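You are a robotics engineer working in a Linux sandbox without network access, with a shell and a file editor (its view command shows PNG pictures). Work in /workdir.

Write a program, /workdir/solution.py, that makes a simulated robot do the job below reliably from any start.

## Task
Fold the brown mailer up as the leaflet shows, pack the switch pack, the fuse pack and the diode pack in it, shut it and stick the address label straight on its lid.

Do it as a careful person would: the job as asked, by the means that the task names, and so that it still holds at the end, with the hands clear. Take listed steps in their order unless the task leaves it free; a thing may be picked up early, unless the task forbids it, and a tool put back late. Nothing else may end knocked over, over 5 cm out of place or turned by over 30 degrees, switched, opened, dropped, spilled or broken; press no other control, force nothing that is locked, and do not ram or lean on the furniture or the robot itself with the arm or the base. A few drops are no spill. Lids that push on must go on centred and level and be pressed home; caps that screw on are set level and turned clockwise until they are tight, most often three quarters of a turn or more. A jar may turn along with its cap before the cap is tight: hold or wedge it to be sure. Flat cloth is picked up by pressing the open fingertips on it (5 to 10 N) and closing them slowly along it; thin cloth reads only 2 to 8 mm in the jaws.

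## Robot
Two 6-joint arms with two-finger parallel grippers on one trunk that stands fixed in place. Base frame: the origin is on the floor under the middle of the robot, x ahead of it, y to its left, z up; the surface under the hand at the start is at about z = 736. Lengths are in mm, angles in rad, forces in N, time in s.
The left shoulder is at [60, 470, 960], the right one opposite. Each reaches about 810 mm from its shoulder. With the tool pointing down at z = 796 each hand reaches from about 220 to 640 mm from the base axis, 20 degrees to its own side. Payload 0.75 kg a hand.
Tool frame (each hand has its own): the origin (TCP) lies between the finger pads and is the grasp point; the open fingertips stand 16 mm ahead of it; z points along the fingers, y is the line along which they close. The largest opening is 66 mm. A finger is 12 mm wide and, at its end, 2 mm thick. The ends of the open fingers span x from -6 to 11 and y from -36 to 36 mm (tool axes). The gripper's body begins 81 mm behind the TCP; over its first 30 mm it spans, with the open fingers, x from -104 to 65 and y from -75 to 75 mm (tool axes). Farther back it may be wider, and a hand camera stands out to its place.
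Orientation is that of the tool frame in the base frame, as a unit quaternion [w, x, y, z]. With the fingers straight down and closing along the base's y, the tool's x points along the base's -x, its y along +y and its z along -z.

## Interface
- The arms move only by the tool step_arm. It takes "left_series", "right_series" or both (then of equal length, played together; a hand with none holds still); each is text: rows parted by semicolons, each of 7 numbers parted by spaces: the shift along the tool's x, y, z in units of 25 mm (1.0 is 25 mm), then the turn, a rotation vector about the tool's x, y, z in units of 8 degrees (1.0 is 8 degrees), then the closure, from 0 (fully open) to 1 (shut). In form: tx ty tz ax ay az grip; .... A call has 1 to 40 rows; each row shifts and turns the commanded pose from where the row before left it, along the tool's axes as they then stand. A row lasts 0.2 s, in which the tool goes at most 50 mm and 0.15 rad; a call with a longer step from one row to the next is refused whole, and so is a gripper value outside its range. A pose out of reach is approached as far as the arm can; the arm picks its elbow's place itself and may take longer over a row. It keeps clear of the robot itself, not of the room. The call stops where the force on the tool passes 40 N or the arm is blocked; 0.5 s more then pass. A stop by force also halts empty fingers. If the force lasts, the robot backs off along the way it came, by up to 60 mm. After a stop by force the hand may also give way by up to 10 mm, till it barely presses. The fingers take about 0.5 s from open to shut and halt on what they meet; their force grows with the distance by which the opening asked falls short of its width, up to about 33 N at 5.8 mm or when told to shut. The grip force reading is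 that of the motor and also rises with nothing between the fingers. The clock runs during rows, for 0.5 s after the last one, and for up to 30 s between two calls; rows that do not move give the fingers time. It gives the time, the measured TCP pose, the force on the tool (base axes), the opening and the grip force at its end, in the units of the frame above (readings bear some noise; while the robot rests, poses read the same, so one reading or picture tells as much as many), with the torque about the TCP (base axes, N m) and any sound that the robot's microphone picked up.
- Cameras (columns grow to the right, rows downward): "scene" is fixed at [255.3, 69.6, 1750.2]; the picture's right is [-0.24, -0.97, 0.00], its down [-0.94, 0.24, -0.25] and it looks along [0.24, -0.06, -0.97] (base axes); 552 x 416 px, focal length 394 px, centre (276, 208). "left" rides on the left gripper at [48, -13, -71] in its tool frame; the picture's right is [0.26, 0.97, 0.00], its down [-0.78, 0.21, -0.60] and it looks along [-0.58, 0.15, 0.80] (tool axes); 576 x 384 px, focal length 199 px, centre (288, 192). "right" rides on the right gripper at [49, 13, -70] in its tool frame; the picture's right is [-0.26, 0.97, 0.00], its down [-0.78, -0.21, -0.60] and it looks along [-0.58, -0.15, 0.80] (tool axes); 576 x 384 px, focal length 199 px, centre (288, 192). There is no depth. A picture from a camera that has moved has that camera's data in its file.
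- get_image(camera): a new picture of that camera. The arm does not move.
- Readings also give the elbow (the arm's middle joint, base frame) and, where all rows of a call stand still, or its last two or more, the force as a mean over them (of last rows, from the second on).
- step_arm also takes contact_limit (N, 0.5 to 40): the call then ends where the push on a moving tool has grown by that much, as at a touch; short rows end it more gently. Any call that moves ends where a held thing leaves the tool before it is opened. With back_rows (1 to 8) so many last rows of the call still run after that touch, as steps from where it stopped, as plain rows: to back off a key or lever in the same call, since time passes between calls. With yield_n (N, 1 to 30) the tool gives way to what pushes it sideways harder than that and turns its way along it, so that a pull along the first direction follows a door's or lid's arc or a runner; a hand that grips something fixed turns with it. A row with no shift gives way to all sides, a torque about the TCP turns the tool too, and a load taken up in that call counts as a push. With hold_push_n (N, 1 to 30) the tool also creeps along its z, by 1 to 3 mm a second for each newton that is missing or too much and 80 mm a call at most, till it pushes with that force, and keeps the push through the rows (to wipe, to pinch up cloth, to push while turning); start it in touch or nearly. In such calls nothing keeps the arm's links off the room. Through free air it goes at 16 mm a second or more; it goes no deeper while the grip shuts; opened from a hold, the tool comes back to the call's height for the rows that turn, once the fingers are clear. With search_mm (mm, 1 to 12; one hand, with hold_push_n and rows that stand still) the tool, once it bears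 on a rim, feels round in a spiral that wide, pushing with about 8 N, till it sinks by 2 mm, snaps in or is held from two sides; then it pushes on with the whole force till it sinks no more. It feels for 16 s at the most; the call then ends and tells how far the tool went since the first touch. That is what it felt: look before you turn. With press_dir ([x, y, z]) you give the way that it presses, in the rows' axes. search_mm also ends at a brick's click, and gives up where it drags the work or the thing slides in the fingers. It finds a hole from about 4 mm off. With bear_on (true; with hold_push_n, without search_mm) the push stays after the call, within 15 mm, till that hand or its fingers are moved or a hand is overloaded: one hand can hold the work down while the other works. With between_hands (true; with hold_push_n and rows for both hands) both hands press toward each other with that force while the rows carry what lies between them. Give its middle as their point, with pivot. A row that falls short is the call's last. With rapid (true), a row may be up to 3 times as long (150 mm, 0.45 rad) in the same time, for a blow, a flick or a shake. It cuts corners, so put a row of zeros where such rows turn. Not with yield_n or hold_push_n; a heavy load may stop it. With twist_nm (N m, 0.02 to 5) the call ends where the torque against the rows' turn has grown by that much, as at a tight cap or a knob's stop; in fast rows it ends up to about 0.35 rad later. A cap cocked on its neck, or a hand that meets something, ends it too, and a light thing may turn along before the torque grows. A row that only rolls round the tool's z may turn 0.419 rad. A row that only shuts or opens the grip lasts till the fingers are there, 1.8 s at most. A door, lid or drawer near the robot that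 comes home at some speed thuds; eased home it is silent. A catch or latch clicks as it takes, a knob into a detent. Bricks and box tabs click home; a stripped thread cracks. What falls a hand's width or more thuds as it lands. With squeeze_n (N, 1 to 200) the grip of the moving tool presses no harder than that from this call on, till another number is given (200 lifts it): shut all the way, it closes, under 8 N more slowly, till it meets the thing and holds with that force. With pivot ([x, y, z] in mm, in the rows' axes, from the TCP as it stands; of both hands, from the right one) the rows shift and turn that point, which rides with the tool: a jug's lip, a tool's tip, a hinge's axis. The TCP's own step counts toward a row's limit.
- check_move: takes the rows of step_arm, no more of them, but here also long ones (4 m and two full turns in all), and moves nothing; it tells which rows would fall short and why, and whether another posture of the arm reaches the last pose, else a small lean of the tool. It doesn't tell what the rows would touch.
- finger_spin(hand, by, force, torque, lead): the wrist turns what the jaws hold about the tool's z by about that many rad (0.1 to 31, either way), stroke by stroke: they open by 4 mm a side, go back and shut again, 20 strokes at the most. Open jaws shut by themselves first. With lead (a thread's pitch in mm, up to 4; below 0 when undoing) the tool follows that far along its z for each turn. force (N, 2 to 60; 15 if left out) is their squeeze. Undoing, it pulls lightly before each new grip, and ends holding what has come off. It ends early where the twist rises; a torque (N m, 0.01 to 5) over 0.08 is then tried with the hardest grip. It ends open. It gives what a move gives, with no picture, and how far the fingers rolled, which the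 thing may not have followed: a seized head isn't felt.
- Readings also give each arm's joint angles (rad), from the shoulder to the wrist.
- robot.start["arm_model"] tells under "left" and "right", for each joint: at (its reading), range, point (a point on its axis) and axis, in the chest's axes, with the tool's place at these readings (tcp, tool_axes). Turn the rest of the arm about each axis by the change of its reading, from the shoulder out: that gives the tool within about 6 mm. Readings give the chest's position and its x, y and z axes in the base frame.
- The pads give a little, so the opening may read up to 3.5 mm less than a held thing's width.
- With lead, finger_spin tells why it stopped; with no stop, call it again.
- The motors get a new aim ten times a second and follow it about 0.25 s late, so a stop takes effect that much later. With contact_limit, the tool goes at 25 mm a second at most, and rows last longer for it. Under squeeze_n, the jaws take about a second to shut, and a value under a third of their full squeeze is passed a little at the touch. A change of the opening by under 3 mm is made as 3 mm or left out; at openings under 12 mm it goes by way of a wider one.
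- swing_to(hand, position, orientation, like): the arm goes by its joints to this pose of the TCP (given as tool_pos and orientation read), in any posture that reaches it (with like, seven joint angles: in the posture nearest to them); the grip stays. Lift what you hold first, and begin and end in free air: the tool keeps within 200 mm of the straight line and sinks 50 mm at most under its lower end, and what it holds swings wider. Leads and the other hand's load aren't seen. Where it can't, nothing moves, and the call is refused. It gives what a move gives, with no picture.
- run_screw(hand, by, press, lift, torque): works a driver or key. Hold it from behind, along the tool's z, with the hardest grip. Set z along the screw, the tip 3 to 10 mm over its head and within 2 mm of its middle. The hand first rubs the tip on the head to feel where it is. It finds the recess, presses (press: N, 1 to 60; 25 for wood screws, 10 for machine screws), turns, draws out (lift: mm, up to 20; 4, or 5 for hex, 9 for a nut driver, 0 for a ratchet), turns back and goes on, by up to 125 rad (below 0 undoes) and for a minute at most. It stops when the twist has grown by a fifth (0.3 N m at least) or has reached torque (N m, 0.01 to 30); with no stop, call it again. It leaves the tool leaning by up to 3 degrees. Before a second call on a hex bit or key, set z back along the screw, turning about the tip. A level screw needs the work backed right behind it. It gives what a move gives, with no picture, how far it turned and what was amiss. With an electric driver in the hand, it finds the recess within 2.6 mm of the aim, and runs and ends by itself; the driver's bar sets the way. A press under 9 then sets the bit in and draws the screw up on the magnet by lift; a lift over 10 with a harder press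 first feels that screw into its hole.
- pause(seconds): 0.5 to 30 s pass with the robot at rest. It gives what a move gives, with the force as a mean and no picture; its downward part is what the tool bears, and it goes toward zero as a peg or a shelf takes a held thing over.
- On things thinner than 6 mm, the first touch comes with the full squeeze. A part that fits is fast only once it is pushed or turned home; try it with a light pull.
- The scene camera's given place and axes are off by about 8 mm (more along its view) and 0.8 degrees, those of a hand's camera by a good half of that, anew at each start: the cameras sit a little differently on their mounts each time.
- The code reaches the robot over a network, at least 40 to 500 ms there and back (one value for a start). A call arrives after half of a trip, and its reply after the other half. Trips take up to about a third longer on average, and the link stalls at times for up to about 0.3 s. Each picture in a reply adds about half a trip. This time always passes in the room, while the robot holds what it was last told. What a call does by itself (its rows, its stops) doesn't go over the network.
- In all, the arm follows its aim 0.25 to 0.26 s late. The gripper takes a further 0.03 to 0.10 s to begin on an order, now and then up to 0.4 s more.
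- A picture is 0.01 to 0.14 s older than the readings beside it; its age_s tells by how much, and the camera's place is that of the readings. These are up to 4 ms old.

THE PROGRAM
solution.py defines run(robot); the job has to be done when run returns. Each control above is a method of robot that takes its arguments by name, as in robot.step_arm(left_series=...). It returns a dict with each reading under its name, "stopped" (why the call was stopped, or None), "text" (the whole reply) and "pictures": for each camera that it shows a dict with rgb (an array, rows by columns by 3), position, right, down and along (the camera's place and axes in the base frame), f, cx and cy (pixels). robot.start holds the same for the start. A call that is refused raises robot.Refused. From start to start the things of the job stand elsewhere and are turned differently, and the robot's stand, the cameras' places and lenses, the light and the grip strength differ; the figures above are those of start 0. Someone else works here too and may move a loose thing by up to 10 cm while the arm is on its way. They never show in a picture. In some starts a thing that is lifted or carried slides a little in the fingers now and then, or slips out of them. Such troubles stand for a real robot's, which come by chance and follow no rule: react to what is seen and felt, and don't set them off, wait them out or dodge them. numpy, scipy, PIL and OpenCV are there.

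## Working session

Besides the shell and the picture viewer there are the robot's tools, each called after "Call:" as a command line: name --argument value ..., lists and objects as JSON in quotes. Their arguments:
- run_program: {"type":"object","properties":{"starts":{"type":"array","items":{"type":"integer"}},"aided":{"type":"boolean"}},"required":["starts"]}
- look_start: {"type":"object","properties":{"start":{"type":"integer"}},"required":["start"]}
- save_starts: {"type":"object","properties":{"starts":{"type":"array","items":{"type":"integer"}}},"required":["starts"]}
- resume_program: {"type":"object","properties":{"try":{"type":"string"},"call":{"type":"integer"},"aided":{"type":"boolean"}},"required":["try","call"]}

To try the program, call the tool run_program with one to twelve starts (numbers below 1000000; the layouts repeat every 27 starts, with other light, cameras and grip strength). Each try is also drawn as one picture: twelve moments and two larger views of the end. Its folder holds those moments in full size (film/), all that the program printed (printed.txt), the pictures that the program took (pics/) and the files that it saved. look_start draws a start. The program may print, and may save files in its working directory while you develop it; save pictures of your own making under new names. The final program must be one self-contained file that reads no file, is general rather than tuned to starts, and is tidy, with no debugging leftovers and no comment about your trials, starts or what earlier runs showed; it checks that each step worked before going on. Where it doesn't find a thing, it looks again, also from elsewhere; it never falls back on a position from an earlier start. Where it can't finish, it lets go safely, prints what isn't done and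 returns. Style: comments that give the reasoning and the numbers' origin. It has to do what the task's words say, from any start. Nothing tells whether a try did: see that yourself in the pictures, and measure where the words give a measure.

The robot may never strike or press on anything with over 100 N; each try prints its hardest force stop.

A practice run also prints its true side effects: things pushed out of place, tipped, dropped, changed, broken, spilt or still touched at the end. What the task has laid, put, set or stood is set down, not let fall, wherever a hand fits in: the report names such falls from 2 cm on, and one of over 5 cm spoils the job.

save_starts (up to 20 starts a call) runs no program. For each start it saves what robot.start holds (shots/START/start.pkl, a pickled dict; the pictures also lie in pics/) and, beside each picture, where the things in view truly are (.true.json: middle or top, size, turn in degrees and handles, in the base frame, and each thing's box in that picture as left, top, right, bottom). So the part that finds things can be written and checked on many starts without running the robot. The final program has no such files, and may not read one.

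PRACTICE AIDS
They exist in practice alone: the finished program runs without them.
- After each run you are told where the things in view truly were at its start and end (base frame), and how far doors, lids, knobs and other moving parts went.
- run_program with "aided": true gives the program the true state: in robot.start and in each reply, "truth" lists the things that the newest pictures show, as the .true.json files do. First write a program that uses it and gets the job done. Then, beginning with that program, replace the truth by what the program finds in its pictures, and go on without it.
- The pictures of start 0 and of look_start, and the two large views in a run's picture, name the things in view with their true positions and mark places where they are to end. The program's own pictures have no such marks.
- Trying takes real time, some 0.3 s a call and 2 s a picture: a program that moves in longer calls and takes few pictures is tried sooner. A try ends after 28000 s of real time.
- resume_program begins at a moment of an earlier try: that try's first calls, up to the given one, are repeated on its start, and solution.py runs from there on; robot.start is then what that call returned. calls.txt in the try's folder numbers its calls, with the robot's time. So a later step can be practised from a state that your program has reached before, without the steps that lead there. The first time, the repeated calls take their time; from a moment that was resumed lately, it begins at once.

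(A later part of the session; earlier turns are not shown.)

```bash
cd /workdir && python3 - <<'E'
exec(open('dev/ed.py').read())
sub('75','-1.2 * max(x + width / 2 - 52, 0)','-1.5 * np.sign(x) * max(abs(x) + width / 2 - 50, 0)')
sub('75','(-32, -32, 0)','(-32, -32, 3)')
E
python3 build.py; head -5 /tmp/mock/20/log.txt | cut -c1-150; for s in 19 9 15 21 25 6 3 23 1; do echo -n "$s: "; grep -e FOLD -e SETB /tmp/mock/$s/log.txt | sed 's/.*FOLD [0-9]* //; s/@.*//; s/.*room.*//' | tr '\n' '|' | sed 's/side//g;s/wall//g;s/  */ /g'; echo; done; cd dev; python3 why2.py 0 20
```

```text
79 199s FOLD room pick57l s[324,-57]>[539,105] pick66l f[423,-12]>[440,112] pick75l d[342,75]>[278,126]
79 199s FOLD 79 tip blank up > 
79 199s SETBACK there is no place on the table where the arms can do this.
82 209s FOLD 82 tip blank up > 
82 209s SETBACK there is no place on the table where the arms can do this.
19: |tip blank up D D D D D D D |front |back > |145 365s SETBACK there is no place on the table where the arms can do this.|back > |148 379s SETBACK there is no place on the table where the arms can do this.|back t |R back ear t |crease R top |R front ear |set R up |roll R in t |L back ear |crease L top |L front ear |roll L in |
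9: |tip blank up D D D D D |front |back t |R back ear t |crease R top |R front ear |set R up |roll R in t |L back ear |crease L top |L front ear |roll L in |
15: |tip blank up d D D D D D D D D |front t |back t |R back ear t |crease R top |R front ear |set R up |roll R in |L back ear |crease L top |L front ear |roll L in |
21: |tip blank up D D D |front |back t D |R back ear D t |crease R top |R front ear |set R up |roll R in t |L back ear t |crease L top |L front ear |roll L in |
25: |tip blank up D D D D |front |back t |R back ear t |crease R top |R front ear |set R up |roll R in t |L back ear t |crease L top |L front ear |roll L in |
6: |tip blank up D D D D |front |back > |120 332s SETBACK there is no place on the table where the arms can do this.|back t |R back ear t |crease R top |R front ear |set R up |roll R in t |L back ear |crease L top |L front ear |roll L in t |
3: |tip blank up D D |front |back t |R back ear t |crease R top |R front ear |set R up |roll R in |L back ear |crease L top |L front ear |roll L in t |
23: |tip blank up D D D |front |back t t d t |R back ear |crease R top t |R front ear |set R up |roll R in t |L back ear |crease L top |L front ear |roll L in t |
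1: |tip blank up D D D D |front |back t D |R back ear D |crease R top |R front ear |set R up |roll R in t |L back ear |crease L top |L front ear |roll L in |
20
-180:183/1 w0,1 h0,1 =0  -160:108/0  -140:100/1 w0,1 h0,1 =0  -120:149/21 w0,0 h0,21 =0  -100:168/48 w0,0 h2,46 =0  -80:129/29 w0,0 h3,26 =0  -60:96/13 w0,0 h0,13 =0  -40:113/1 w0,0 h0,1 =0  -20:189/0  0:241/1 w0,0 h0,0 =0  20:253/10 w0,8 h1,9 =1  40:307/54 w0,9 h9,46 =1  60:399/145 w0,46 h32,70 =12  80:471/326 w23,152 h4,48 =0  100:397/217 w42,68 h0,102 =6  120:304/65 w1,7 h0,65 =1  140:249/18 w0,2 h0,18 =0  160:225/4 w0,2 h0,4 =0  
```

```bash
cd /workdir && python3 - <<'E'
s=open('src/58_planning.py').read()
a=s.index('    def best_for')
s=s[:a]+'''    def best_for(self, tasks, random, beyond):
        """A station beyond that distance which serves the first of the tasks and as many as possible of
        those after it, or None.  Mostly a sample of the stations and of the ways is enough to find one."""
        open_to = np.flatnonzero(np.isfinite(self.effort) & (self.apart(self.poses, self.start) >= beyond))
        for tasks, station_count, way_count in zip(itertools.tee(tasks), (1500, None), (60, 300)):
            rounds = self.short_lists(tasks, random.permutation(open_to)[:station_count], way_count)
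            merits = {}
            for _, stations in rounds:
                for rank, station in enumerate(stations[:way_count]):
                    # Neighbours in rank are much alike, so once a station has passed, only a few more are tested.
                    if station not in merits and (rank ** 0.5 in range(8) or np.isinf([*merits.values()]).all()):
                        merits[station] = self.merit(station, [task for task, _ in rounds])
            if np.isfinite([*merits.values()]).any() and (len(rounds[0][1]) > 10 or not station_count):
                return max(merits, key=merits.get)
        return None

    def own_costs(self, stations):
        return self.effort[stations] / 200 + 6 * self.crowding[stations] ** 2

    def short_lists(self, tasks, stations, way_count):
        """For each task, the cheapest stations that serve it and those before it, if each arm is taken by itself."""
        costs, rounds = self.own_costs(stations), []
        for task in tasks:
            alone = np.array([[way_costs(self.room, arm, stroke.thinned(way_count), self.poses[stations]).min(1, initial=np.inf)
                               for stroke in task.strokes] for arm in self.arms])
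            costs = costs + (alone[:, 0] + alone[::-1, 1:].sum(1)).min(0)
            keep = cheapest(costs, 10 * way_count)
            keep = keep[has_room(self.room, task, self.poses[stations[keep]], ROOMY)][:400] if len(keep) else keep
            if not len(keep):
                break
            stations, costs = stations[keep], costs[keep]
            rounds.append((task, stations))
        return rounds

    def merit(self, station, tasks):
        """What a station is worth for as many of the tasks as both arms together can do there."""
        costs = (cast_task(self.room, self.arms, task, self.poses[station])[0] for task in tasks)
        gains = np.cumsum([9 - cost for cost in itertools.takewhile(np.isfinite, costs)])
        return max(gains, default=-np.inf) - self.own_costs(station)
'''
open('src/58_planning.py','w').write(s)
E
sed -i 's/timeout 500/timeout 900/' all.sh
cat >> dev/mock.py <<'E'
import resource; open('log.txt','a').write(f'MEM {resource.getrusage(0).ru_maxrss//1000}\n') if 'DONE' in open('log.txt').read() else 0
E
time ./all.sh x_job 20 19 9 15 6 25; grep -h -e MEM -e DONE /tmp/mock/{20,19,9,15,6,25}/log.txt | tr '\n' ' '; free -m
```

```text
20:d11t9s0 19:d7t5s0 9:d5t6s0 15:d7t5s0 6:d4t7s0 25:d4t7s0 504 1456s DONE 112s real MEM 1581 436 1250s DONE 94s real MEM 1716 429 1187s DONE 83s real MEM 1458 454 1234s DONE 107s real MEM 2377 421 1248s DONE 70s real MEM 679 430 1236s DONE 70s real MEM 441                total        used        free      shared  buff/cache   available
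Mem:            3984         389        3216          13         645        3595
Swap:              0           0           0
real	4m50.691s
user	8m29.149s
sys	0m21.976s
```

```bash
cd /workdir && python3 - <<'E'
exec(open('dev/ed.py').read())
sub('58','''def holding_costs(''','''def least_costs(room, arm, stroke, stations):
    """The cost of the best way at each station, worked out in portions that take little memory."""
    portions = np.array_split(stations, 1 + len(stations) * len(stroke.ways.cost) // 50000)
    return np.concatenate([way_costs(room, arm, stroke, portion).min(1, initial=np.inf) for portion in portions])


def holding_costs(''')
sub('58',"way_costs(room, arm, stroke.thinned(count), stations[dear]).min(1, initial=np.inf))","least_costs(room, arm, stroke.thinned(count), stations[dear]))")
sub('58',"[[way_costs(self.room, arm, stroke.thinned(way_count), self.poses[stations]).min(1, initial=np.inf)","[[least_costs(self.room, arm, stroke.thinned(way_count), self.poses[stations])")
sub('80',"(way_costs(room, arm, then, spots).min(1) +","(least_costs(room, arm, then, spots) +")
E
./all.sh x_job 15 0;  grep -h -e MEM -e DONE /tmp/mock/{15,0}/log.txt | tr '\n' ' '; (P=1 ./all.sh x_job 1 2 3 4 5 7 8 10 11 12 13 14 16 17 18 21 22 23 24 26 > /tmp/all1.txt 2>&1 &) ; sleep 5
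```

```text
15:d7t5s0 0:d2t7s0 454 1234s DONE 98s real MEM 434 417 1163s DONE 60s real MEM 462 
```

Call:
run_program --starts '[30,32,33,36,37,38,42,46,47,48]' --aided true

```text
start 30: the program crashed; ended at 429 s after 207 calls; force stops 0; side effects: none; picture: runs/106_start30/film.png
truly, at the start (base frame, mm): brown mailer middle [373.0, -90.0, 736.0], turned 127.0 degrees; switch pack middle [294.0, 248.0, 743.0], turned -71.0 degrees; brown mailer inside top [370.0, -92.0, 738.0], turned 127.0 degrees; fuse pack middle [308.0, 144.0, 743.0], turned -93.0 degrees; diode pack middle [429.0, 169.0, 743.0], turned 143.0 degrees; address label middle [493.0, 155.0, 810.0], turned -92.0 degrees; label feeder middle [553.0, 153.0, 772.0], turned -92.0 degrees; brown mailer right front ear middle [376.0, 41.0, 736.0], turned to -0.0 degrees (shut 90.0, open 0.0); brown mailer back wall middle [307.0, -140.0, 736.0], turned to -0.0 degrees (shut 90.0, open 0.0); brown mailer right inner wall middle [262.0, 57.0, 736.0], turned to -0.0 degrees (shut 90.0, open 0.0); brown mailer right wall top middle [283.0, 30.0, 736.0], turned to -0.0 degrees (shut 90.0, open 0.0); brown mailer right back ear middle [246.0, -57.0, 736.0], turned to 0.0 degrees (shut 90.0, open 0.0); brown mailer left back ear middle [370.0, -221.0, 736.0], turned to 0.0 degrees (shut 90.0, open 0.0); brown mailer right outer wall middle [304.0, 2.0, 736.0], turned to -0.0 degrees (shut 90.0, open 0.0); brown mailer lid middle [242.0, -189.0, 736.0], turned to -0.0 degrees (shut 90.0, open 0.0); brown mailer left outer wall middle [442.0, -182.0, 736.0], turned to -0.0 degrees (shut 90.0, open 0.0)
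truly, at the end (base frame, mm): brown mailer middle [390.0, -270.0, 768.0], turned 40.0 degrees; switch pack middle [294.0, 248.0, 743.0], turned -71.0 degrees; brown mailer inside top [387.0, -267.0, 767.0], turned 40.0 degrees; fuse pack middle [381.0, 279.0, 743.0], turned -99.0 degrees; diode pack middle [429.0, 169.0, 743.0], turned 143.0 degrees; address label middle [493.0, 155.0, 810.0], turned -92.0 degrees; brown mailer left front ear middle [352.0, -385.0, 817.0], turned to 0.0 degrees (shut 90.0, open 0.0); brown mailer front wall middle [432.0, -320.0, 818.0], turned to 1.0 degrees (shut 90.0, open 0.0); brown mailer back wall middle [343.0, -214.0, 737.0], turned to 36.6 degrees (shut 90.0, open 0.0); brown mailer right back ear middle [423.0, -150.0, 737.0], turned to 0.1 degrees (shut 90.0, open 0.0); brown mailer right lid wing middle [364.0, -91.0, 736.0], turned to 0.2 degrees (shut 90.0, open 0.0); brown mailer lid middle [291.0, -151.0, 736.0], turned to 0.5 degrees (shut 90.0, open 0.0); brown mailer right outer wall middle [478.0, -196.0, 768.0], turned to 0.9 degrees (shut 90.0, open 0.0); brown mailer left outer wall middle [301.0, -343.0, 768.0], turned to 0.4 degrees (shut 90.0, open 0.0); brown mailer right wall top middle [504.0, -174.0, 769.0], turned to -0.0 degrees (shut 90.0, open 0.0); brown mailer left wall top middle [274.0, -366.0, 768.0], turned to -0.1 degrees (shut 90.0, open 0.0)
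truly, parts that move: brown mailer right front ear turns from 90 (shut) to 0 (open) degrees: -0 at the start, -0 to -0 on the way, 0 at the end; brown mailer back wall turns from 90 (shut) to 0 (open) degrees: -0 at the start, -0 to 39.3 on the way, 36.6 at the end; brown mailer right inner wall turns from 90 (shut) to 0 (open) degrees: -0 at the start, -0 to 0.1 on the way, 0 at the end; brown mailer right wall top turns from 90 (shut) to 0 (open) degrees: -0 at the start, -0.1 to -0 on the way, -0 at the end; brown mailer right back ear turns from 90 (shut) to 0 (open) degrees: 0 at the start, 0 to 0.3 on the way, 0.1 at the end; brown mailer left back ear turns from 90 (shut) to 0 (open) degrees: 0 at the start, 0 to 0.2 on the way, 0.2 at the end; brown mailer right outer wall turns from 90 (shut) to 0 (open) degrees: -0 at the start, -0 to 1 on the way, 0.9 at the end; brown mailer lid turns from 90 (shut) to 0 (open) degrees: -0 at the start, -0 to 0.5 on the way, 0.5 at the end
test

start 32: the program crashed; ended at 1509 s after 775 calls; force stops 0; side effects: none; picture: runs/106_start32/film.png
truly, at the start (base frame, mm): brown mailer middle [483.0, -220.0, 740.0], turned -131.0 degrees; switch pack middle [357.0, 49.0, 747.0], turned 148.0 degrees; brown mailer inside top [486.0, -223.0, 742.0], turned -131.0 degrees; fuse pack middle [453.0, 124.0, 747.0], turned 171.0 degrees; diode pack middle [320.0, 213.0, 747.0], turned -158.0 degrees; address label middle [577.0, 152.0, 814.0], turned -78.0 degrees; brown mailer right front ear middle [355.0, -245.0, 740.0], turned to -0.0 degrees (shut 90.0, open 0.0); brown mailer front wall middle [421.0, -167.0, 740.0], turned to 0.0 degrees (shut 90.0, open 0.0); brown mailer right outer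 wall middle [408.0, -308.0, 740.0], turned to -0.0 degrees (shut 90.0, open 0.0); brown mailer right wall top middle [386.0, -334.0, 740.0], turned to -0.0 degrees (shut 90.0, open 0.0); brown mailer left front ear middle [488.0, -90.0, 740.0], turned to -0.0 degrees (shut 90.0, open 0.0); brown mailer right inner wall middle [364.0, -360.0, 740.0], turned to -0.0 degrees (shut 90.0, open 0.0); label feeder middle [636.0, 164.0, 776.0], turned -78.0 degrees; brown mailer right back ear middle [478.0, -351.0, 740.0], turned to 0.0 degrees (shut 90.0, open 0.0); brown mailer back wall middle [546.0, -275.0, 740.0], turned to -0.0 degrees (shut 90.0, open 0.0); brown mailer left outer wall middle [558.0, -133.0, 740.0], turned to -0.0 degrees (shut 90.0, open 0.0)
truly, at the end (base frame, mm): address label middle [426.0, -99.0, 803.0], turned -131.0 degrees; thumb screw middle [514.0, -593.0, 797.0], turned -87.0 degrees; thumb screw middle [522.0, -735.0, 797.0], turned -87.0 degrees; case cover middle [534.0, -694.0, 798.0], turned -87.0 degrees; torch body middle [534.0, -694.0, 776.0], turned -87.0 degrees; grip clip middle [580.0, -655.0, 782.0], turned -87.0 degrees; scrap tray middle [406.0, -898.0, 751.0], turned -87.0 degrees
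truly, parts that move: brown mailer right front ear turns from 90 (shut) to 0 (open) degrees: -0 at the start, -1.9 to 123.7 on the way, 89.4 at the end; brown mailer front wall turns from 90 (shut) to 0 (open) degrees: 0 at the start, -0.7 to 136 on the way, 89.3 at the end; brown mailer right outer wall turns from 90 (shut) to 0 (open) degrees: -0 at the start, -0 to 90.4 on the way, 89.6 at the end; brown mailer right wall top turns from 90 (shut) to 0 (open) degrees: -0 at the start, -0 to 95.3 on the way, 94 at the end; brown mailer left front ear turns from 90 (shut) to 0 (open) degrees: -0 at the start, -1.9 to 131.7 on the way, 89.4 at the end; brown mailer right inner wall turns from 90 (shut) to 0 (open) degrees: -0 at the start, -0 to 103.1 on the way, 85.3 at the end; brown mailer right back ear turns from 90 (shut) to 0 (open) degrees: 0 at the start, -7.2 to 142.8 on the way, 89.5 at the end; brown mailer back wall turns from 90 (shut) to 0 (open) degrees: -0 at the start, -0 to 139.7 on the way, 91.1 at the end
The mailer is packed, shut and labelled.
test

start 33: the program crashed; ended at 1532 s after 740 calls; force stops 0; side effects: none; picture: runs/106_start33/film.png
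truly, at the start (base frame, mm): brown mailer middle [338.0, -195.0, 747.0], turned -117.0 degrees; switch pack middle [288.0, 94.0, 754.0], turned 85.0 degrees; brown mailer inside top [341.0, -197.0, 749.0], turned -117.0 degrees; fuse pack middle [426.0, 105.0, 754.0], turned 38.0 degrees; diode pack middle [302.0, 19.0, 754.0], turned -14.0 degrees; address label middle [504.0, 43.0, 821.0], turned -66.0 degrees; brown mailer back wall middle [411.0, -233.0, 747.0], turned to -0.0 degrees (shut 90.0, open 0.0); brown mailer left back ear middle [457.0, -142.0, 747.0], turned to 0.0 degrees (shut 90.0, open 0.0); brown mailer left outer wall middle [391.0, -93.0, 747.0], turned to -0.0 degrees (shut 90.0, open 0.0); brown mailer front wall middle [264.0, -157.0, 747.0], turned to 0.0 degrees (shut 90.0, open 0.0); brown mailer left wall top middle [407.0, -62.0, 747.0], turned to -0.0 degrees (shut 90.0, open 0.0); brown mailer right back ear middle [363.0, -324.0, 747.0], turned to 0.0 degrees (shut 90.0, open 0.0); brown mailer lid middle [484.0, -271.0, 747.0], turned to -0.0 degrees (shut 90.0, open 0.0); brown mailer right outer wall middle [285.0, -297.0, 747.0], turned to -0.0 degrees (shut 90.0, open 0.0); brown mailer left front ear middle [313.0, -67.0, 747.0], turned to -0.0 degrees (shut 90.0, open 0.0); brown mailer left lid wing middle [527.0, -187.0, 747.0], turned to 0.0 degrees (shut 90.0, open 0.0)
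truly, at the end (base frame, mm): address label middle [400.0, -178.0, 810.0], turned -130.0 degrees; thumb screw middle [425.0, -698.0, 804.0], turned -93.0 degrees; case cover middle [435.0, -800.0, 805.0], turned -93.0 degrees; thumb screw middle [418.0, -839.0, 804.0], turned -93.0 degrees; grip clip middle [484.0, -767.0, 789.0], turned -93.0 degrees; torch body middle [435.0, -800.0, 783.0], turned -93.0 degrees
truly, parts that move: brown mailer back wall turns from 90 (shut) to 0 (open) degrees: -0 at the start, -0 to 138.5 on the way, 91.2 at the end; brown mailer left back ear turns from 90 (shut) to 0 (open) degrees: 0 at the start, -1 to 143.2 on the way, 89.5 at the end; brown mailer left outer wall turns from 90 (shut) to 0 (open) degrees: -0 at the start, -12 to 90.4 on the way, 89.6 at the end; brown mailer front wall turns from 90 (shut) to 0 (open) degrees: 0 at the start, 0 to 136.1 on the way, 89.2 at the end; brown mailer left wall top turns from 90 (shut) to 0 (open) degrees: -0 at the start, -0.1 to 81.7 on the way, 81.7 at the end; brown mailer right back ear turns from 90 (shut) to 0 (open) degrees: 0 at the start, -5.6 to 145.2 on the way, 89.5 at the end; brown mailer lid turns from 90 (shut) to 0 (open) degrees: -0 at the start, -2.5 to 91.5 on the way, 91.5 at the end; brown mailer right outer wall turns from 90 (shut) to 0 (open) degrees: -0 at the start, -0 to 90.4 on the way, 89.6 at the end
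The mailer is packed, shut and labelled.
test

start 36: the program crashed; ended at 979 s after 470 calls; force stops 0; side effects: none; picture: runs/106_start36/film.png
truly, at the start (base frame, mm): brown mailer middle [306.0, -178.0, 743.0], turned 157.0 degrees; switch pack middle [328.0, 151.0, 750.0], turned 160.0 degrees; brown mailer inside top [305.0, -181.0, 745.0], turned 157.0 degrees; fuse pack middle [473.0, 103.0, 750.0], turned -43.0 degrees; diode pack middle [314.0, 56.0, 750.0], turned 131.0 degrees; address label middle [513.0, 63.0, 817.0], turned -107.0 degrees; brown mailer front wall middle [339.0, -102.0, 743.0], turned to 0.0 degrees (shut 90.0, open 0.0); brown mailer left front ear middle [433.0, -143.0, 743.0], turned to -0.0 degrees (shut 90.0, open 0.0); brown mailer right front ear middle [245.0, -62.0, 743.0], turned to -0.0 degrees (shut 90.0, open 0.0); brown mailer left outer wall middle [412.0, -223.0, 743.0], turned to -0.0 degrees (shut 90.0, open 0.0); brown mailer back wall middle [273.0, -254.0, 743.0], turned to -0.0 degrees (shut 90.0, open 0.0); brown mailer right outer wall middle [201.0, -132.0, 743.0], turned to -0.0 degrees (shut 90.0, open 0.0); brown mailer left wall top middle [444.0, -237.0, 743.0], turned to -0.0 degrees (shut 90.0, open 0.0); brown mailer left back ear middle [368.0, -293.0, 743.0], turned to 0.0 degrees (shut 90.0, open 0.0); brown mailer right back ear middle [180.0, -212.0, 743.0], turned to 0.0 degrees (shut 90.0, open 0.0); label feeder middle [570.0, 45.0, 779.0], turned -107.0 degrees
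truly, at the end (base frame, mm): brown mailer middle [398.0, -145.0, 743.0], turned -84.0 degrees; switch pack middle [328.0, 151.0, 750.0], turned 160.0 degrees; brown mailer inside top [402.0, -145.0, 745.0], turned -84.0 degrees; fuse pack middle [473.0, 103.0, 750.0], turned -43.0 degrees; diode pack middle [240.0, 126.0, 750.0], turned -170.0 degrees; address label middle [513.0, 63.0, 817.0], turned -107.0 degrees; brown mailer left lid wing middle [477.0, -41.0, 849.0], turned to 0.1 degrees (shut 90.0, open 0.0); brown mailer right lid wing middle [507.0, -227.0, 846.0], turned to -25.9 degrees (shut 90.0, open 0.0); brown mailer right inner wall middle [411.0, -270.0, 814.0], turned to 1.5 degrees (shut 90.0, open 0.0); brown mailer tuck flap middle [514.0, -133.0, 922.0], turned to 0.0 degrees (shut 90.0, open 0.0); brown mailer lid middle [488.0, -136.0, 849.0], turned to 0.0 degrees (shut 90.0, open 0.0); brown mailer left back ear middle [449.0, -37.0, 771.0], turned to -1.2 degrees (shut 90.0, open 0.0); brown mailer left front ear middle [331.0, -50.0, 773.0], turned to -1.1 degrees (shut 90.0, open 0.0); brown mailer right wall top middle [412.0, -280.0, 782.0], turned to 71.9 degrees (shut 90.0, open 0.0); brown mailer left outer wall middle [386.0, -31.0, 743.0], turned to 0.3 degrees (shut 90.0, open 0.0); brown mailer right back ear middle [447.0, -221.0, 779.0], turned to 89.3 degrees (shut 90.0, open 0.0)
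truly, parts that move: brown mailer front wall turns from 90 (shut) to 0 (open) degrees: 0 at the start, 0 to 136.7 on the way, 81.3 at the end; brown mailer left front ear turns from 90 (shut) to 0 (open) degrees: -0 at the start, -2.7 to -0 on the way, -1.1 at the end; brown mailer right front ear turns from 90 (shut) to 0 (open) degrees: -0 at the start, -2.6 to 124.9 on the way, 78 at the end; brown mailer left outer wall turns from 90 (shut) to 0 (open) degrees: -0 at the start, -0 to 0.8 on the way, 0.3 at the end; brown mailer back wall turns from 90 (shut) to 0 (open) degrees: -0 at the start, -0 to 136.5 on the way, 69.9 at the end; brown mailer right outer wall turns from 90 (shut) to 0 (open) degrees: -0 at the start, -0 to 35.4 on the way, 33.5 at the end; brown mailer left wall top turns from 90 (shut) to 0 (open) degrees: -0 at the start, -0.1 to 0.1 on the way, -0.1 at the end; brown mailer left back ear turns from 90 (shut) to 0 (open) degrees: 0 at the start, -1.2 to 0 on the way, -1.2 at the end
test

start 37: the program crashed; ended at 1262 s after 618 calls; force stops 0; side effects: none; picture: runs/106_start37/film.png
truly, at the start (base frame, mm): brown mailer middle [407.0, -102.0, 736.0], turned -119.0 degrees; switch pack middle [289.0, 186.0, 742.0], turned -123.0 degrees; brown mailer inside top [411.0, -104.0, 737.0], turned -119.0 degrees; fuse pack middle [489.0, 170.0, 742.0], turned -89.0 degrees; diode pack middle [486.0, 262.0, 742.0], turned 163.0 degrees; address label middle [555.0, 207.0, 810.0], turned -117.0 degrees; brown mailer front wall middle [334.0, -63.0, 736.0], turned to 0.0 degrees (shut 90.0, open 0.0); brown mailer right front ear middle [287.0, -153.0, 736.0], turned to -0.0 degrees (shut 90.0, open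 0.0); brown mailer right outer wall middle [352.0, -203.0, 736.0], turned to -0.0 degrees (shut 90.0, open 0.0); brown mailer right wall top middle [336.0, -234.0, 736.0], turned to -0.0 degrees (shut 90.0, open 0.0); brown mailer left front ear middle [384.0, 27.0, 736.0], turned to -0.0 degrees (shut 90.0, open 0.0); brown mailer right inner wall middle [319.0, -263.0, 736.0], turned to -0.0 degrees (shut 90.0, open 0.0); brown mailer left outer wall middle [462.0, -1.0, 736.0], turned to -0.0 degrees (shut 90.0, open 0.0); brown mailer right back ear middle [430.0, -231.0, 736.0], turned to 0.0 degrees (shut 90.0, open 0.0); brown mailer back wall middle [480.0, -142.0, 736.0], turned to -0.0 degrees (shut 90.0, open 0.0); brown mailer left wall top middle [479.0, 30.0, 736.0], turned to -0.0 degrees (shut 90.0, open 0.0)
truly, at the end (base frame, mm): brown mailer middle [405.0, -165.0, 736.0], turned -135.0 degrees; address label middle [393.0, -178.0, 798.0], turned -136.0 degrees; thumb screw middle [426.0, -570.0, 793.0], turned -95.0 degrees; thumb screw middle [414.0, -712.0, 793.0], turned -95.0 degrees; case cover middle [432.0, -673.0, 794.0], turned -95.0 degrees; torch body middle [432.0, -673.0, 771.0], turned -95.0 degrees; grip clip middle [482.0, -641.0, 778.0], turned -95.0 degrees; scrap tray middle [276.0, -856.0, 747.0], turned -95.0 degrees; dead battery middle [475.0, -880.0, 749.0], turned -89.0 degrees
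truly, parts that move: brown mailer front wall turns from 90 (shut) to 0 (open) degrees: 0 at the start, -0.1 to 136.4 on the way, 89.2 at the end; brown mailer right front ear turns from 90 (shut) to 0 (open) degrees: -0 at the start, -2.4 to 125.9 on the way, 89.4 at the end; brown mailer right outer wall turns from 90 (shut) to 0 (open) degrees: -0 at the start, -0 to 90.4 on the way, 89.6 at the end; brown mailer right wall top turns from 90 (shut) to 0 (open) degrees: -0 at the start, -0.1 to 136 on the way, 88.7 at the end; brown mailer left front ear turns from 90 (shut) to 0 (open) degrees: -0 at the start, -2.4 to 118.4 on the way, 89.4 at the end; brown mailer right inner wall turns from 90 (shut) to 0 (open) degrees: -0 at the start, -0 to 97.2 on the way, 90.6 at the end; brown mailer left outer wall turns from 90 (shut) to 0 (open) degrees: -0 at the start, -0 to 90.4 on the way, 89.6 at the end; brown mailer right back ear turns from 90 (shut) to 0 (open) degrees: 0 at the start, -1 to 144.6 on the way, 89.5 at the end
The mailer is packed, shut and labelled.
test

start 38: the program crashed; ended at 1512 s after 674 calls; force stops 0; side effects: none; picture: runs/106_start38/film.png
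truly, at the start (base frame, mm): brown mailer middle [380.0, -49.0, 749.0], turned 160.0 degrees; switch pack middle [290.0, 185.0, 755.0], turned -105.0 degrees; brown mailer inside top [379.0, -53.0, 750.0], turned 160.0 degrees; fuse pack middle [281.0, 330.0, 755.0], turned 118.0 degrees; diode pack middle [354.0, 261.0, 755.0], turned 87.0 degrees; address label middle [459.0, 206.0, 823.0], turned -93.0 degrees; label feeder middle [518.0, 203.0, 785.0], turned -93.0 degrees; brown mailer back wall middle [352.0, -127.0, 749.0], turned to -0.0 degrees (shut 90.0, open 0.0); brown mailer right outer wall middle [272.0, -10.0, 749.0], turned to -0.0 degrees (shut 90.0, open 0.0); brown mailer front wall middle [408.0, 29.0, 749.0], turned to 0.0 degrees (shut 90.0, open 0.0); brown mailer right back ear middle [256.0, -91.0, 749.0], turned to 0.0 degrees (shut 90.0, open 0.0); brown mailer right front ear middle [311.0, 62.0, 749.0], turned to -0.0 degrees (shut 90.0, open 0.0); brown mailer right wall top middle [239.0, 2.0, 749.0], turned to -0.0 degrees (shut 90.0, open 0.0); brown mailer left outer wall middle [488.0, -88.0, 749.0], turned to -0.0 degrees (shut 90.0, open 0.0); brown mailer left back ear middle [449.0, -161.0, 749.0], turned to 0.0 degrees (shut 90.0, open 0.0); brown mailer right inner wall middle [207.0, 13.0, 749.0], turned to -0.0 degrees (shut 90.0, open 0.0)
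truly, at the end (base frame, mm): brown mailer middle [399.0, -151.0, 749.0], turned -134.0 degrees; address label middle [389.0, -163.0, 811.0], turned -130.0 degrees; case cover middle [523.0, -566.0, 807.0], turned -82.0 degrees; thumb screw middle [494.0, -467.0, 806.0], turned -82.0 degrees; scrap tray middle [412.0, -779.0, 760.0], turned -82.0 degrees; torch body middle [523.0, -566.0, 784.0], turned -82.0 degrees; grip clip middle [565.0, -524.0, 790.0], turned -82.0 degrees; label feeder middle [518.0, 203.0, 785.0], turned -93.0 degrees; dead battery middle [611.0, -758.0, 762.0], turned -76.0 degrees
truly, parts that move: brown mailer back wall turns from 90 (shut) to 0 (open) degrees: -0 at the start, -0 to 139.3 on the way, 91.2 at the end; brown mailer right outer wall turns from 90 (shut) to 0 (open) degrees: -0 at the start, -0 to 90.3 on the way, 89.6 at the end; brown mailer front wall turns from 90 (shut) to 0 (open) degrees: 0 at the start, 0 to 136.6 on the way, 89.2 at the end; brown mailer right back ear turns from 90 (shut) to 0 (open) degrees: 0 at the start, -6.7 to 138.2 on the way, 89.5 at the end; brown mailer right front ear turns from 90 (shut) to 0 (open) degrees: -0 at the start, -2.6 to 126.7 on the way, 89.4 at the end; brown mailer right wall top turns from 90 (shut) to 0 (open) degrees: -0 at the start, -0 to 132.4 on the way, 89.3 at the end; brown mailer left outer wall turns from 90 (shut) to 0 (open) degrees: -0 at the start, -0 to 90.4 on the way, 89.6 at the end; brown mailer left back ear turns from 90 (shut) to 0 (open) degrees: 0 at the start, -0.9 to 142.8 on the way, 89.4 at the end
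The mailer is packed, shut and labelled.
test

start 42: the program crashed; ended at 1619 s after 851 calls; force stops 0; side effects: none; picture: runs/106_start42/film.png
truly, at the start (base frame, mm): brown mailer middle [352.0, -70.0, 737.0], turned -137.0 degrees; switch pack middle [224.0, 292.0, 744.0], turned -41.0 degrees; brown mailer inside top [355.0, -72.0, 739.0], turned -137.0 degrees; fuse pack middle [368.0, 356.0, 744.0], turned -66.0 degrees; diode pack middle [291.0, 167.0, 744.0], turned -125.0 degrees; address label middle [453.0, 163.0, 811.0], turned -67.0 degrees; brown mailer front wall middle [295.0, -9.0, 737.0], turned to 0.0 degrees (shut 90.0, open 0.0); brown mailer right front ear middle [221.0, -80.0, 737.0], turned to -0.0 degrees (shut 90.0, open 0.0); brown mailer left front ear middle [371.0, 60.0, 737.0], turned to -0.0 degrees (shut 90.0, open 0.0); brown mailer right outer wall middle [268.0, -148.0, 737.0], turned to -0.0 degrees (shut 90.0, open 0.0); brown mailer left outer wall middle [436.0, 9.0, 737.0], turned to -0.0 degrees (shut 90.0, open 0.0); brown mailer right wall top middle [243.0, -172.0, 737.0], turned to -0.0 degrees (shut 90.0, open 0.0); brown mailer back wall middle [409.0, -130.0, 737.0], turned to -0.0 degrees (shut 90.0, open 0.0); brown mailer left wall top middle [461.0, 33.0, 737.0], turned to -0.0 degrees (shut 90.0, open 0.0); brown mailer right back ear middle [333.0, -199.0, 737.0], turned to 0.0 degrees (shut 90.0, open 0.0); label feeder middle [508.0, 186.0, 773.0], turned -67.0 degrees
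truly, at the end (base frame, mm): address label middle [492.0, -101.0, 800.0], turned -132.0 degrees; thumb screw middle [415.0, -625.0, 794.0], turned -86.0 degrees; case cover middle [427.0, -584.0, 795.0], turned -86.0 degrees; thumb screw middle [406.0, -484.0, 794.0], turned -86.0 degrees; torch body middle [427.0, -584.0, 773.0], turned -86.0 degrees; grip clip middle [472.0, -545.0, 779.0], turned -86.0 degrees; scrap tray middle [302.0, -790.0, 748.0], turned -86.0 degrees; dead battery middle [502.0, -782.0, 751.0], turned -80.0 degrees; label feeder middle [508.0, 186.0, 773.0], turned -67.0 degrees
truly, parts that move: brown mailer front wall turns from 90 (shut) to 0 (open) degrees: 0 at the start, -0.1 to 135.4 on the way, 89.2 at the end; brown mailer right front ear turns from 90 (shut) to 0 (open) degrees: -0 at the start, -1.5 to 129.2 on the way, 89.4 at the end; brown mailer left front ear turns from 90 (shut) to 0 (open) degrees: -0 at the start, -1.4 to 131.5 on the way, 89.4 at the end; brown mailer right outer wall turns from 90 (shut) to 0 (open) degrees: -0 at the start, -0 to 90.4 on the way, 89.6 at the end; brown mailer left outer wall turns from 90 (shut) to 0 (open) degrees: -0 at the start, -0 to 90.4 on the way, 89.6 at the end; brown mailer right wall top turns from 90 (shut) to 0 (open) degrees: -0 at the start, -0 to 113.8 on the way, 94.5 at the end; brown mailer back wall turns from 90 (shut) to 0 (open) degrees: -0 at the start, -0 to 139.4 on the way, 91.2 at the end; brown mailer left wall top turns from 90 (shut) to 0 (open) degrees: -0 at the start, -0.1 to 82 on the way, 82 at the end
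The mailer is packed, shut and labelled.
test

start 46: the program crashed; ended at 1848 s after 983 calls; force stops 3, the hardest at 47 N; side effects: none; picture: runs/106_start46/film.png
truly, at the start (base frame, mm): brown mailer middle [368.0, -236.0, 743.0], turned -94.0 degrees; switch pack middle [511.0, 98.0, 749.0], turned -33.0 degrees; brown mailer inside top [372.0, -236.0, 744.0], turned -94.0 degrees; fuse pack middle [372.0, 166.0, 749.0], turned -145.0 degrees; diode pack middle [438.0, 32.0, 749.0], turned -7.0 degrees; address label middle [504.0, -7.0, 817.0], turned -110.0 degrees; brown mailer left inner wall middle [382.0, -53.0, 743.0], turned to -0.0 degrees (shut 90.0, open 0.0); brown mailer left front ear middle [294.0, -128.0, 743.0], turned to -0.0 degrees (shut 90.0, open 0.0); brown mailer left wall top middle [379.0, -86.0, 743.0], turned to -0.0 degrees (shut 90.0, open 0.0); brown mailer left outer wall middle [377.0, -121.0, 743.0], turned to -0.0 degrees (shut 90.0, open 0.0); brown mailer front wall middle [286.0, -230.0, 743.0], turned to 0.0 degrees (shut 90.0, open 0.0); label feeder middle [561.0, -27.0, 779.0], turned -110.0 degrees; brown mailer left back ear middle [457.0, -140.0, 743.0], turned to 0.0 degrees (shut 90.0, open 0.0); brown mailer back wall middle [451.0, -242.0, 743.0], turned to -0.0 degrees (shut 90.0, open 0.0); brown mailer right front ear middle [280.0, -332.0, 743.0], turned to -0.0 degrees (shut 90.0, open 0.0); brown mailer right outer wall middle [360.0, -351.0, 743.0], turned to -0.0 degrees (shut 90.0, open 0.0)
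truly, at the end (base frame, mm): address label middle [385.0, -209.0, 805.0], turned -133.0 degrees; thumb screw middle [315.0, -659.0, 800.0], turned -104.0 degrees; case cover middle [305.0, -762.0, 801.0], turned -104.0 degrees; grip clip middle [360.0, -738.0, 785.0], turned -104.0 degrees; thumb screw middle [282.0, -797.0, 800.0], turned -104.0 degrees; torch body middle [305.0, -762.0, 778.0], turned -104.0 degrees; leaflet middle [585.0, -836.0, 874.0], turned -104.0 degrees; brown mailer right wall top middle [342.0, -254.0, 806.0], turned to 85.2 degrees (shut 90.0, open 0.0); scrap tray middle [123.0, -919.0, 754.0], turned -104.0 degrees; brown mailer right inner wall middle [345.0, -251.0, 776.0], turned to 94.2 degrees (shut 90.0, open 0.0)
truly, parts that move: brown mailer left inner wall turns from 90 (shut) to 0 (open) degrees: -0 at the start, -0.3 to 99.9 on the way, 88.3 at the end; brown mailer left front ear turns from 90 (shut) to 0 (open) degrees: -0 at the start, -2.5 to 123.4 on the way, 89.4 at the end; brown mailer left wall top turns from 90 (shut) to 0 (open) degrees: -0 at the start, -0.4 to 91.1 on the way, 91.1 at the end; brown mailer left outer wall turns from 90 (shut) to 0 (open) degrees: -0 at the start, -0 to 90.4 on the way, 89.6 at the end; brown mailer front wall turns from 90 (shut) to 0 (open) degrees: 0 at the start, -0.1 to 136.5 on the way, 89.2 at the end; brown mailer left back ear turns from 90 (shut) to 0 (open) degrees: 0 at the start, -0.9 to 141.6 on the way, 89.5 at the end; brown mailer back wall turns from 90 (shut) to 0 (open) degrees: -0 at the start, -0 to 138.6 on the way, 91.2 at the end; brown mailer right front ear turns from 90 (shut) to 0 (open) degrees: -0 at the start, -2.5 to 137.7 on the way, 89.4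 at the end
The mailer is packed, shut and labelled.
test

start 47: the program crashed; ended at 1797 s after 895 calls; force stops 0; side effects: none; picture: runs/106_start47/film.png
truly, at the start (base frame, mm): brown mailer middle [334.0, -261.0, 734.0], turned -115.0 degrees; switch pack middle [325.0, -55.0, 741.0], turned -101.0 degrees; brown mailer inside top [338.0, -263.0, 736.0], turned -115.0 degrees; fuse pack middle [424.0, -11.0, 741.0], turned 173.0 degrees; diode pack middle [343.0, 75.0, 741.0], turned 162.0 degrees; address label middle [498.0, -41.0, 808.0], turned -98.0 degrees; brown mailer right lid wing middle [442.0, -418.0, 734.0], turned to 0.0 degrees (shut 90.0, open 0.0); brown mailer lid middle [483.0, -332.0, 734.0], turned to -0.0 degrees (shut 90.0, open 0.0); brown mailer right back ear middle [364.0, -389.0, 734.0], turned to 0.0 degrees (shut 90.0, open 0.0); brown mailer back wall middle [409.0, -297.0, 734.0], turned to -0.0 degrees (shut 90.0, open 0.0); brown mailer tuck flap middle [553.0, -366.0, 734.0], turned to -0.0 degrees (shut 90.0, open 0.0); brown mailer left lid wing middle [523.0, -246.0, 734.0], turned to 0.0 degrees (shut 90.0, open 0.0); brown mailer right outer wall middle [285.0, -365.0, 734.0], turned to -0.0 degrees (shut 90.0, open 0.0); brown mailer left back ear middle [452.0, -204.0, 734.0], turned to 0.0 degrees (shut 90.0, open 0.0); brown mailer right wall top middle [270.0, -397.0, 734.0], turned to -0.0 degrees (shut 90.0, open 0.0); leaflet middle [717.0, -366.0, 865.0], turned -101.0 degrees
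truly, at the end (base frame, mm): brown mailer middle [370.0, -177.0, 734.0], turned -145.0 degrees; address label middle [357.0, -189.0, 797.0], turned -144.0 degrees; thumb screw middle [378.0, -712.0, 791.0], turned -96.0 degrees; case cover middle [382.0, -814.0, 792.0], turned -96.0 degrees; thumb screw middle [364.0, -853.0, 791.0], turned -96.0 degrees; grip clip middle [433.0, -783.0, 776.0], turned -96.0 degrees; torch body middle [382.0, -814.0, 769.0], turned -96.0 degrees
truly, parts that move: brown mailer right lid wing turns from 90 (shut) to 0 (open) degrees: 0 at the start, -0.1 to 161.6 on the way, 90.8 at the end; brown mailer lid turns from 90 (shut) to 0 (open) degrees: -0 at the start, -1.8 to 91.5 on the way, 91.5 at the end; brown mailer right back ear turns from 90 (shut) to 0 (open) degrees: 0 at the start, -7 to 142.8 on the way, 89.5 at the end; brown mailer back wall turns from 90 (shut) to 0 (open) degrees: -0 at the start, -0 to 139.6 on the way, 91.2 at the end; brown mailer tuck flap turns from 90 (shut) to 0 (open) degrees: -0 at the start, -0.7 to 88.1 on the way, 88.1 at the end; brown mailer left lid wing turns from 90 (shut) to 0 (open) degrees: 0 at the start, -2.5 to 159.1 on the way, 90.2 at the end; brown mailer right outer wall turns from 90 (shut) to 0 (open) degrees: -0 at the start, -0 to 90.4 on the way, 89.6 at the end; brown mailer left back ear turns from 90 (shut) to 0 (open) degrees: 0 at the start, -1 to 141.1 on the way, 89.4 at the end
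The mailer is packed, shut and labelled.
test

start 48: the program crashed; ended at 1520 s after 696 calls; force stops 0; side effects: none; picture: runs/106_start48/film.png
truly, at the start (base frame, mm): brown mailer middle [472.0, -243.0, 746.0], turned 144.0 degrees; switch pack middle [421.0, -6.0, 752.0], turned 16.0 degrees; brown mailer inside top [469.0, -246.0, 747.0], turned 144.0 degrees; fuse pack middle [388.0, 105.0, 752.0], turned -13.0 degrees; diode pack middle [300.0, -19.0, 752.0], turned -39.0 degrees; address label middle [576.0, -11.0, 820.0], turned -114.0 degrees; brown mailer right inner wall middle [324.0, -134.0, 746.0], turned to -0.0 degrees (shut 90.0, open 0.0); brown mailer right front ear middle [438.0, -117.0, 746.0], turned to -0.0 degrees (shut 90.0, open 0.0); brown mailer right wall top middle [351.0, -154.0, 746.0], turned to -0.0 degrees (shut 90.0, open 0.0); brown mailer right back ear middle [341.0, -248.0, 746.0], turned to 0.0 degrees (shut 90.0, open 0.0); brown mailer right outer wall middle [379.0, -175.0, 746.0], turned to -0.0 degrees (shut 90.0, open 0.0); brown mailer back wall middle [423.0, -310.0, 746.0], turned to -0.0 degrees (shut 90.0, open 0.0); brown mailer right lid wing middle [298.0, -319.0, 746.0], turned to 0.0 degrees (shut 90.0, open 0.0); brown mailer lid middle [374.0, -376.0, 746.0], turned to -0.0 degrees (shut 90.0, open 0.0); label feeder middle [631.0, -36.0, 782.0], turned -114.0 degrees; brown mailer front wall middle [521.0, -177.0, 746.0], turned to 0.0 degrees (shut 90.0, open 0.0)
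truly, at the end (base frame, mm): brown mailer middle [451.0, -133.0, 746.0], turned -135.0 degrees; address label middle [443.0, -147.0, 809.0], turned -137.0 degrees; thumb screw middle [383.0, -728.0, 803.0], turned -98.0 degrees; case cover middle [383.0, -831.0, 804.0], turned -98.0 degrees; grip clip middle [435.0, -802.0, 788.0], turned -98.0 degrees; thumb screw middle [363.0, -868.0, 803.0], turned -98.0 degrees; torch body middle [383.0, -831.0, 781.0], turned -98.0 degrees
truly, parts that move: brown mailer right inner wall turns from 90 (shut) to 0 (open) degrees: -0 at the start, -0 to 97.5 on the way, 90.1 at the end; brown mailer right front ear turns from 90 (shut) to 0 (open) degrees: -0 at the start, -2 to 151.2 on the way, 89.4 at the end; brown mailer right wall top turns from 90 (shut) to 0 (open) degrees: -0 at the start, -0.1 to 136.5 on the way, 89.2 at the end; brown mailer right back ear turns from 90 (shut) to 0 (open) degrees: 0 at the start, -6.7 to 139 on the way, 89.5 at the end; brown mailer right outer wall turns from 90 (shut) to 0 (open) degrees: -0 at the start, -0.1 to 90.4 on the way, 89.6 at the end; brown mailer back wall turns from 90 (shut) to 0 (open) degrees: -0 at the start, -0 to 139.5 on the way, 91.2 at the end; brown mailer right lid wing turns from 90 (shut) to 0 (open) degrees: 0 at the start, 0 to 161.3 on the way, 91.5 at the end; brown mailer lid turns from 90 (shut) to 0 (open) degrees: -0 at the start, -2 to 91.5 on the way, 91.5 at the end
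The mailer is packed, shut and labelled.
test
```

```bash
cd /workdir; cat /tmp/all1.txt; echo; cat > k.sh <<'E'
#!/bin/bash
# k.sh run : only the steps that had setbacks
cd /workdir/runs; for d in $1*; do echo "== $d"; grep -v -e SAVED -e ' look ' -e ' engage ' -e ' drag ' -e ' tow ' -e fit_arms.22 $d/log.txt | grep -B1 -e SETBACK -e STOP -e GiveUp -e Error | grep -v '^--' | sed 's/^[0-9]* [0-9]*s \(FOLD\|DELIVER\) //; s/^[0-9]* [0-9]*s SETBACK/   !/' | head -${N:-12} | cut -c1-${W:-150}; done
E
chmod +x k.sh; ./k.sh 106
```

```text
1:d6t4s0 2:d2t5s0 3:d2t5s0 4:d1t13s0 5:d4t5s0 7:d2t6s0 8:d1t6s0 10:d2t5s0 11:d3t9s0 12:d3t8s0 13:d3t4s0 14:d2t5s0 16:d2t5s0 17:d2t6s0 18:d3t7s0 21:d3t8s1 22:d3t7s0 23:d4t11s0 24:d3t10s0 26:d1t8s0 
== 106_start30
155 front wall > 
   ! there is no place on the table where the arms can do this.
162 front wall > 
   ! there is no place on the table where the arms can do this.
169 front wall > 
   ! there is no place on the table where the arms can do this.
176 front wall t > 
   ! there is no place on the table where the arms can do this.
193 front wall > 
   ! there is no place on the table where the arms can do this.
200 front wall > 
   ! there is no place on the table where the arms can do this.
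== 106_start32
== 106_start33
444 L front ear @448 > LFe92
484 969s STOP row 26 (right hand): the held thing lef
466 roll L side in ERR470[Li+22] @470 > Lo42 Lt37 Li18
   ! it has not worked.
== 106_start36
206 lay blank down t ERR216[tip-9] @219 > tip32
   ! it has not worked.
281 R back ear t @294 > B72 RBe68
   ! it has not worked.
428 roll R side in > 
   ! there is no place on the table where the arms can do this.
435 roll R side in > 
   ! there is no place on the table where the arms can do this.
442 roll R side in > 
   ! there is no place on the table where the arms can do this.
449 roll R side in > 
   ! there is no place on the table where the arms can do this.
== 106_start37
== 106_start38
== 106_start42
534 switch pack pick543l s[228,294]>[253,303] t
   ! the switch pack is not in the hand.
657 L wing @662 > Lw81
   ! it has not worked.
== 106_start46
513 set R side up t @527 > Rt68
   ! it has not worked.
568 990s STOP row 8 (left hand): the force on the too
553 set R side up @557 > Rt102
   ! a move was cut short 
579 1015s recover ERR574[F+9 d12/-0]
596 1050s STOP row 7 (left hand): the force on the too
579 set R side up @584 > Ro12 Rt79 tip13
   ! a move was cut short 
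607 1073s recover ERR602[F+9 d12/-0]
622 1102s STOP row 8 (left hand): the force on the too
607 set R side up @611 > Ro35
== 106_start47
room
   ! the switch pack is not where it was.
== 106_start48
```

```bash
cd /workdir && python3 dev/realrooms.py >/dev/null; grep -v SAVED runs/106_start30/log.txt | sed -n '/^1[2-9][0-9] /p' | head -16 | cut -c1-140; echo; W=110 N=40 ./j.sh 106_start36 | head -18; grep -e engage -e tow runs/106_start36/log.txt | cut -c1-130 | tail -14
```

```text
127 225s look 2 fit263 (361.2,-239.2)/60.4  | 
128 228s drag (360.0,-240.0)/60.0
131 228s look 2 fit339 (360.7,-239.6)/60.2  | 
135 238s look 2 fit312 (360.7,-239.9)/60.1  | 
135 238s engage R@[25,-114,1] az-102 el0 r270 f74 L@[70,90,3] az60 el56 r270 f0
141 245s look 1 fit300 (361.7,-241.0)/60.1  | 
155 277s look 2 fit490 (360.5,-241.3)/59.5 tip36 F5 B36 | 
155 277s FOLD 65 tip blank up D D D @135 > B37 tip37
155 277s FOLD 155 front wall > 
155 277s SETBACK there is no place on the table where the arms can do this.
157 289s look 0 fit143 (357.0,-241.7)/59.6 tip36 F5 B36 | 
162 299s look 2 fit523 (360.3,-241.5)/59.5 tip38 F5 B39 lid-2 | 
162 299s FOLD 162 front wall > 
162 299s SETBACK there is no place on the table where the arms can do this.
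164 310s look 0 fit143 (357.6,-241.7)/59.7 tip38 F5 B39 lid-2 | 
169 319s look 2 fit459 (360.6,-241.6)/59.6 tip37 F5 B39 lid-5 | 

== 106_start36
52 106s fit_arms 20 sightings
room pick59l d[318,54]>[244,125]
64 tip blank up D D D D D @170 > F18 B35 tip36
191 front wall @194 > F77 tip23
206 lay blank down t ERR216[tip-9] @219 > tip32
228 421s SETBACK it has not worked.
236 lay blank down @239 > tip0
248 back wall t @261 ERR281[Rw+26] > B79 Rw-26
281 R back ear t @294 > B72 RBe68
324 645s SETBACK it has not worked.
331 R back ear @335 > RBe90
356 crease R wall top @360 > Rt48
383 R front ear @387 > RFe78
405 set R side up @410 > Ro34 Rt72
428 roll R side in > 
428 838s SETBACK there is no place on the table where the arms can do this.
435 roll R side in > 
170 287s engage R@[-25,-114,1] az-114 el0 r270 f74 L@[15,90,3] az60 el56 r90 f0
194 339s engage R@[-55,-94,2] az-90 el0 r90 f0
214 397s tow R@[55,-94,2] az-90 el0 r90 f0(400.0,-200.0)/30.0
219 405s engage R@[-60,0,3] az60 el68 r90 f0
239 453s engage R@[-140,0,3] az60 el54 r225 f0
255 492s tow R@[-28,-94,2] az-90 el0 r90 f0(340.0,-160.0)/0.0
261 501s engage L@[25,250,0] az90 el15 r180 f20 R@[140,-25,3] az-30 el68 r135 f0
288 584s tow R@[55,-94,2] az-90 el0 r90 f0(380.0,-160.0)/-90.0
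294 594s engage R@[118,69,0] az-0 el40 r240 f25 L@[-45,-94,2] az-115 el0 r90 f0
335 671s engage R@[118,69,0] az-0 el35 r120 f25 L@[-45,-94,2] az-115 el0 r90 f0
360 719s engage R@[195,-20,0] az12 el0 r90 f0.25 L@[-20,-94,2] az-115 el0 r270 f0
387 763s engage R@[114,-104,0] az-30 el78 r270 f0 L@[-45,-94,2] az-115 el0 r270 f0
410 810s engage R@[146,16,0] az8 el0 r270 f0 L@[-35,-94,2] az-115 el0 r270 f0
```

```bash
cd /workdir && python3 - <<'E'
import json,glob
for s in (3,9):
  for f in glob.glob(f'shots/{s}/pics/*scene.true.json'):
    j=json.load(open(f)); j=j if isinstance(j,list) else j.get('things',j)
    for t in j:
        if 'leaflet' in t['name']: print(t)
import sys; sys.path[:0]=['dev']
from lp import *
last=0
for e in entries('106_start36'):
    if 240<e['n']<285:
        A=e['true'][1]
        if abs(A.get('right wing',0)-last)>3: last=A['right wing']; print(e['n'],e['call'],round(last),round(A['back wall']),round(A['lid']))
E
cd dev; python3 why2.py 8 106_start36; python3 why2.py 1 106_start30 2>&1 | tail -3
```

```text
106_start36
-180:94/75 w0,0 h0,0 =0  -160:103/85 w0,0 h0,0 =0  -140:218/192 w0,0 h14,0 =0  -120:384/347 w0,0 h130,18 =0  -100:517/503 w0,0 h334,67 =0  -80:465/453 w0,2 h392,101 =2  -60:350/344 w0,45 h189,93 =32  -40:273/258 w0,4 h67,62 =0  -20:279/245 w0,0 h10,44 =0  0:283/247 w0,0 h3,59 =0  20:263/225 w0,0 h0,83 =0  40:319/294 w31,0 h0,61 =0  60:405/391 w112,5 h0,142 =6  80:505/495 w198,21 h0,370 =145  100:402/401 w152,39 h0,383 =148  120:267/267 w32,27 h0,233 =32  140:129/129 w0,0 h0,50 =0  160:95/95 w0,0 h0,0 =0  
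    print(f'{yaw}:{a}/{len(P)}','w%d,%d'%tuple(np.isfinite(A[:,0]).sum(1)),'h%d,%d'%tuple(np.isfinite(A[:,1]).sum(1)),'=%d'%((A[:,0]+A[::-1,1:].sum(1)).min(0)<99).sum(),end='  ')
                                                                                                      ~^^^^^
IndexError: index 1 is out of bounds for axis 1 with size 1Traceback (most recent call last):
  File "<stdin>", line 11, in <module>
TypeError: 'int' object is not subscriptable
```

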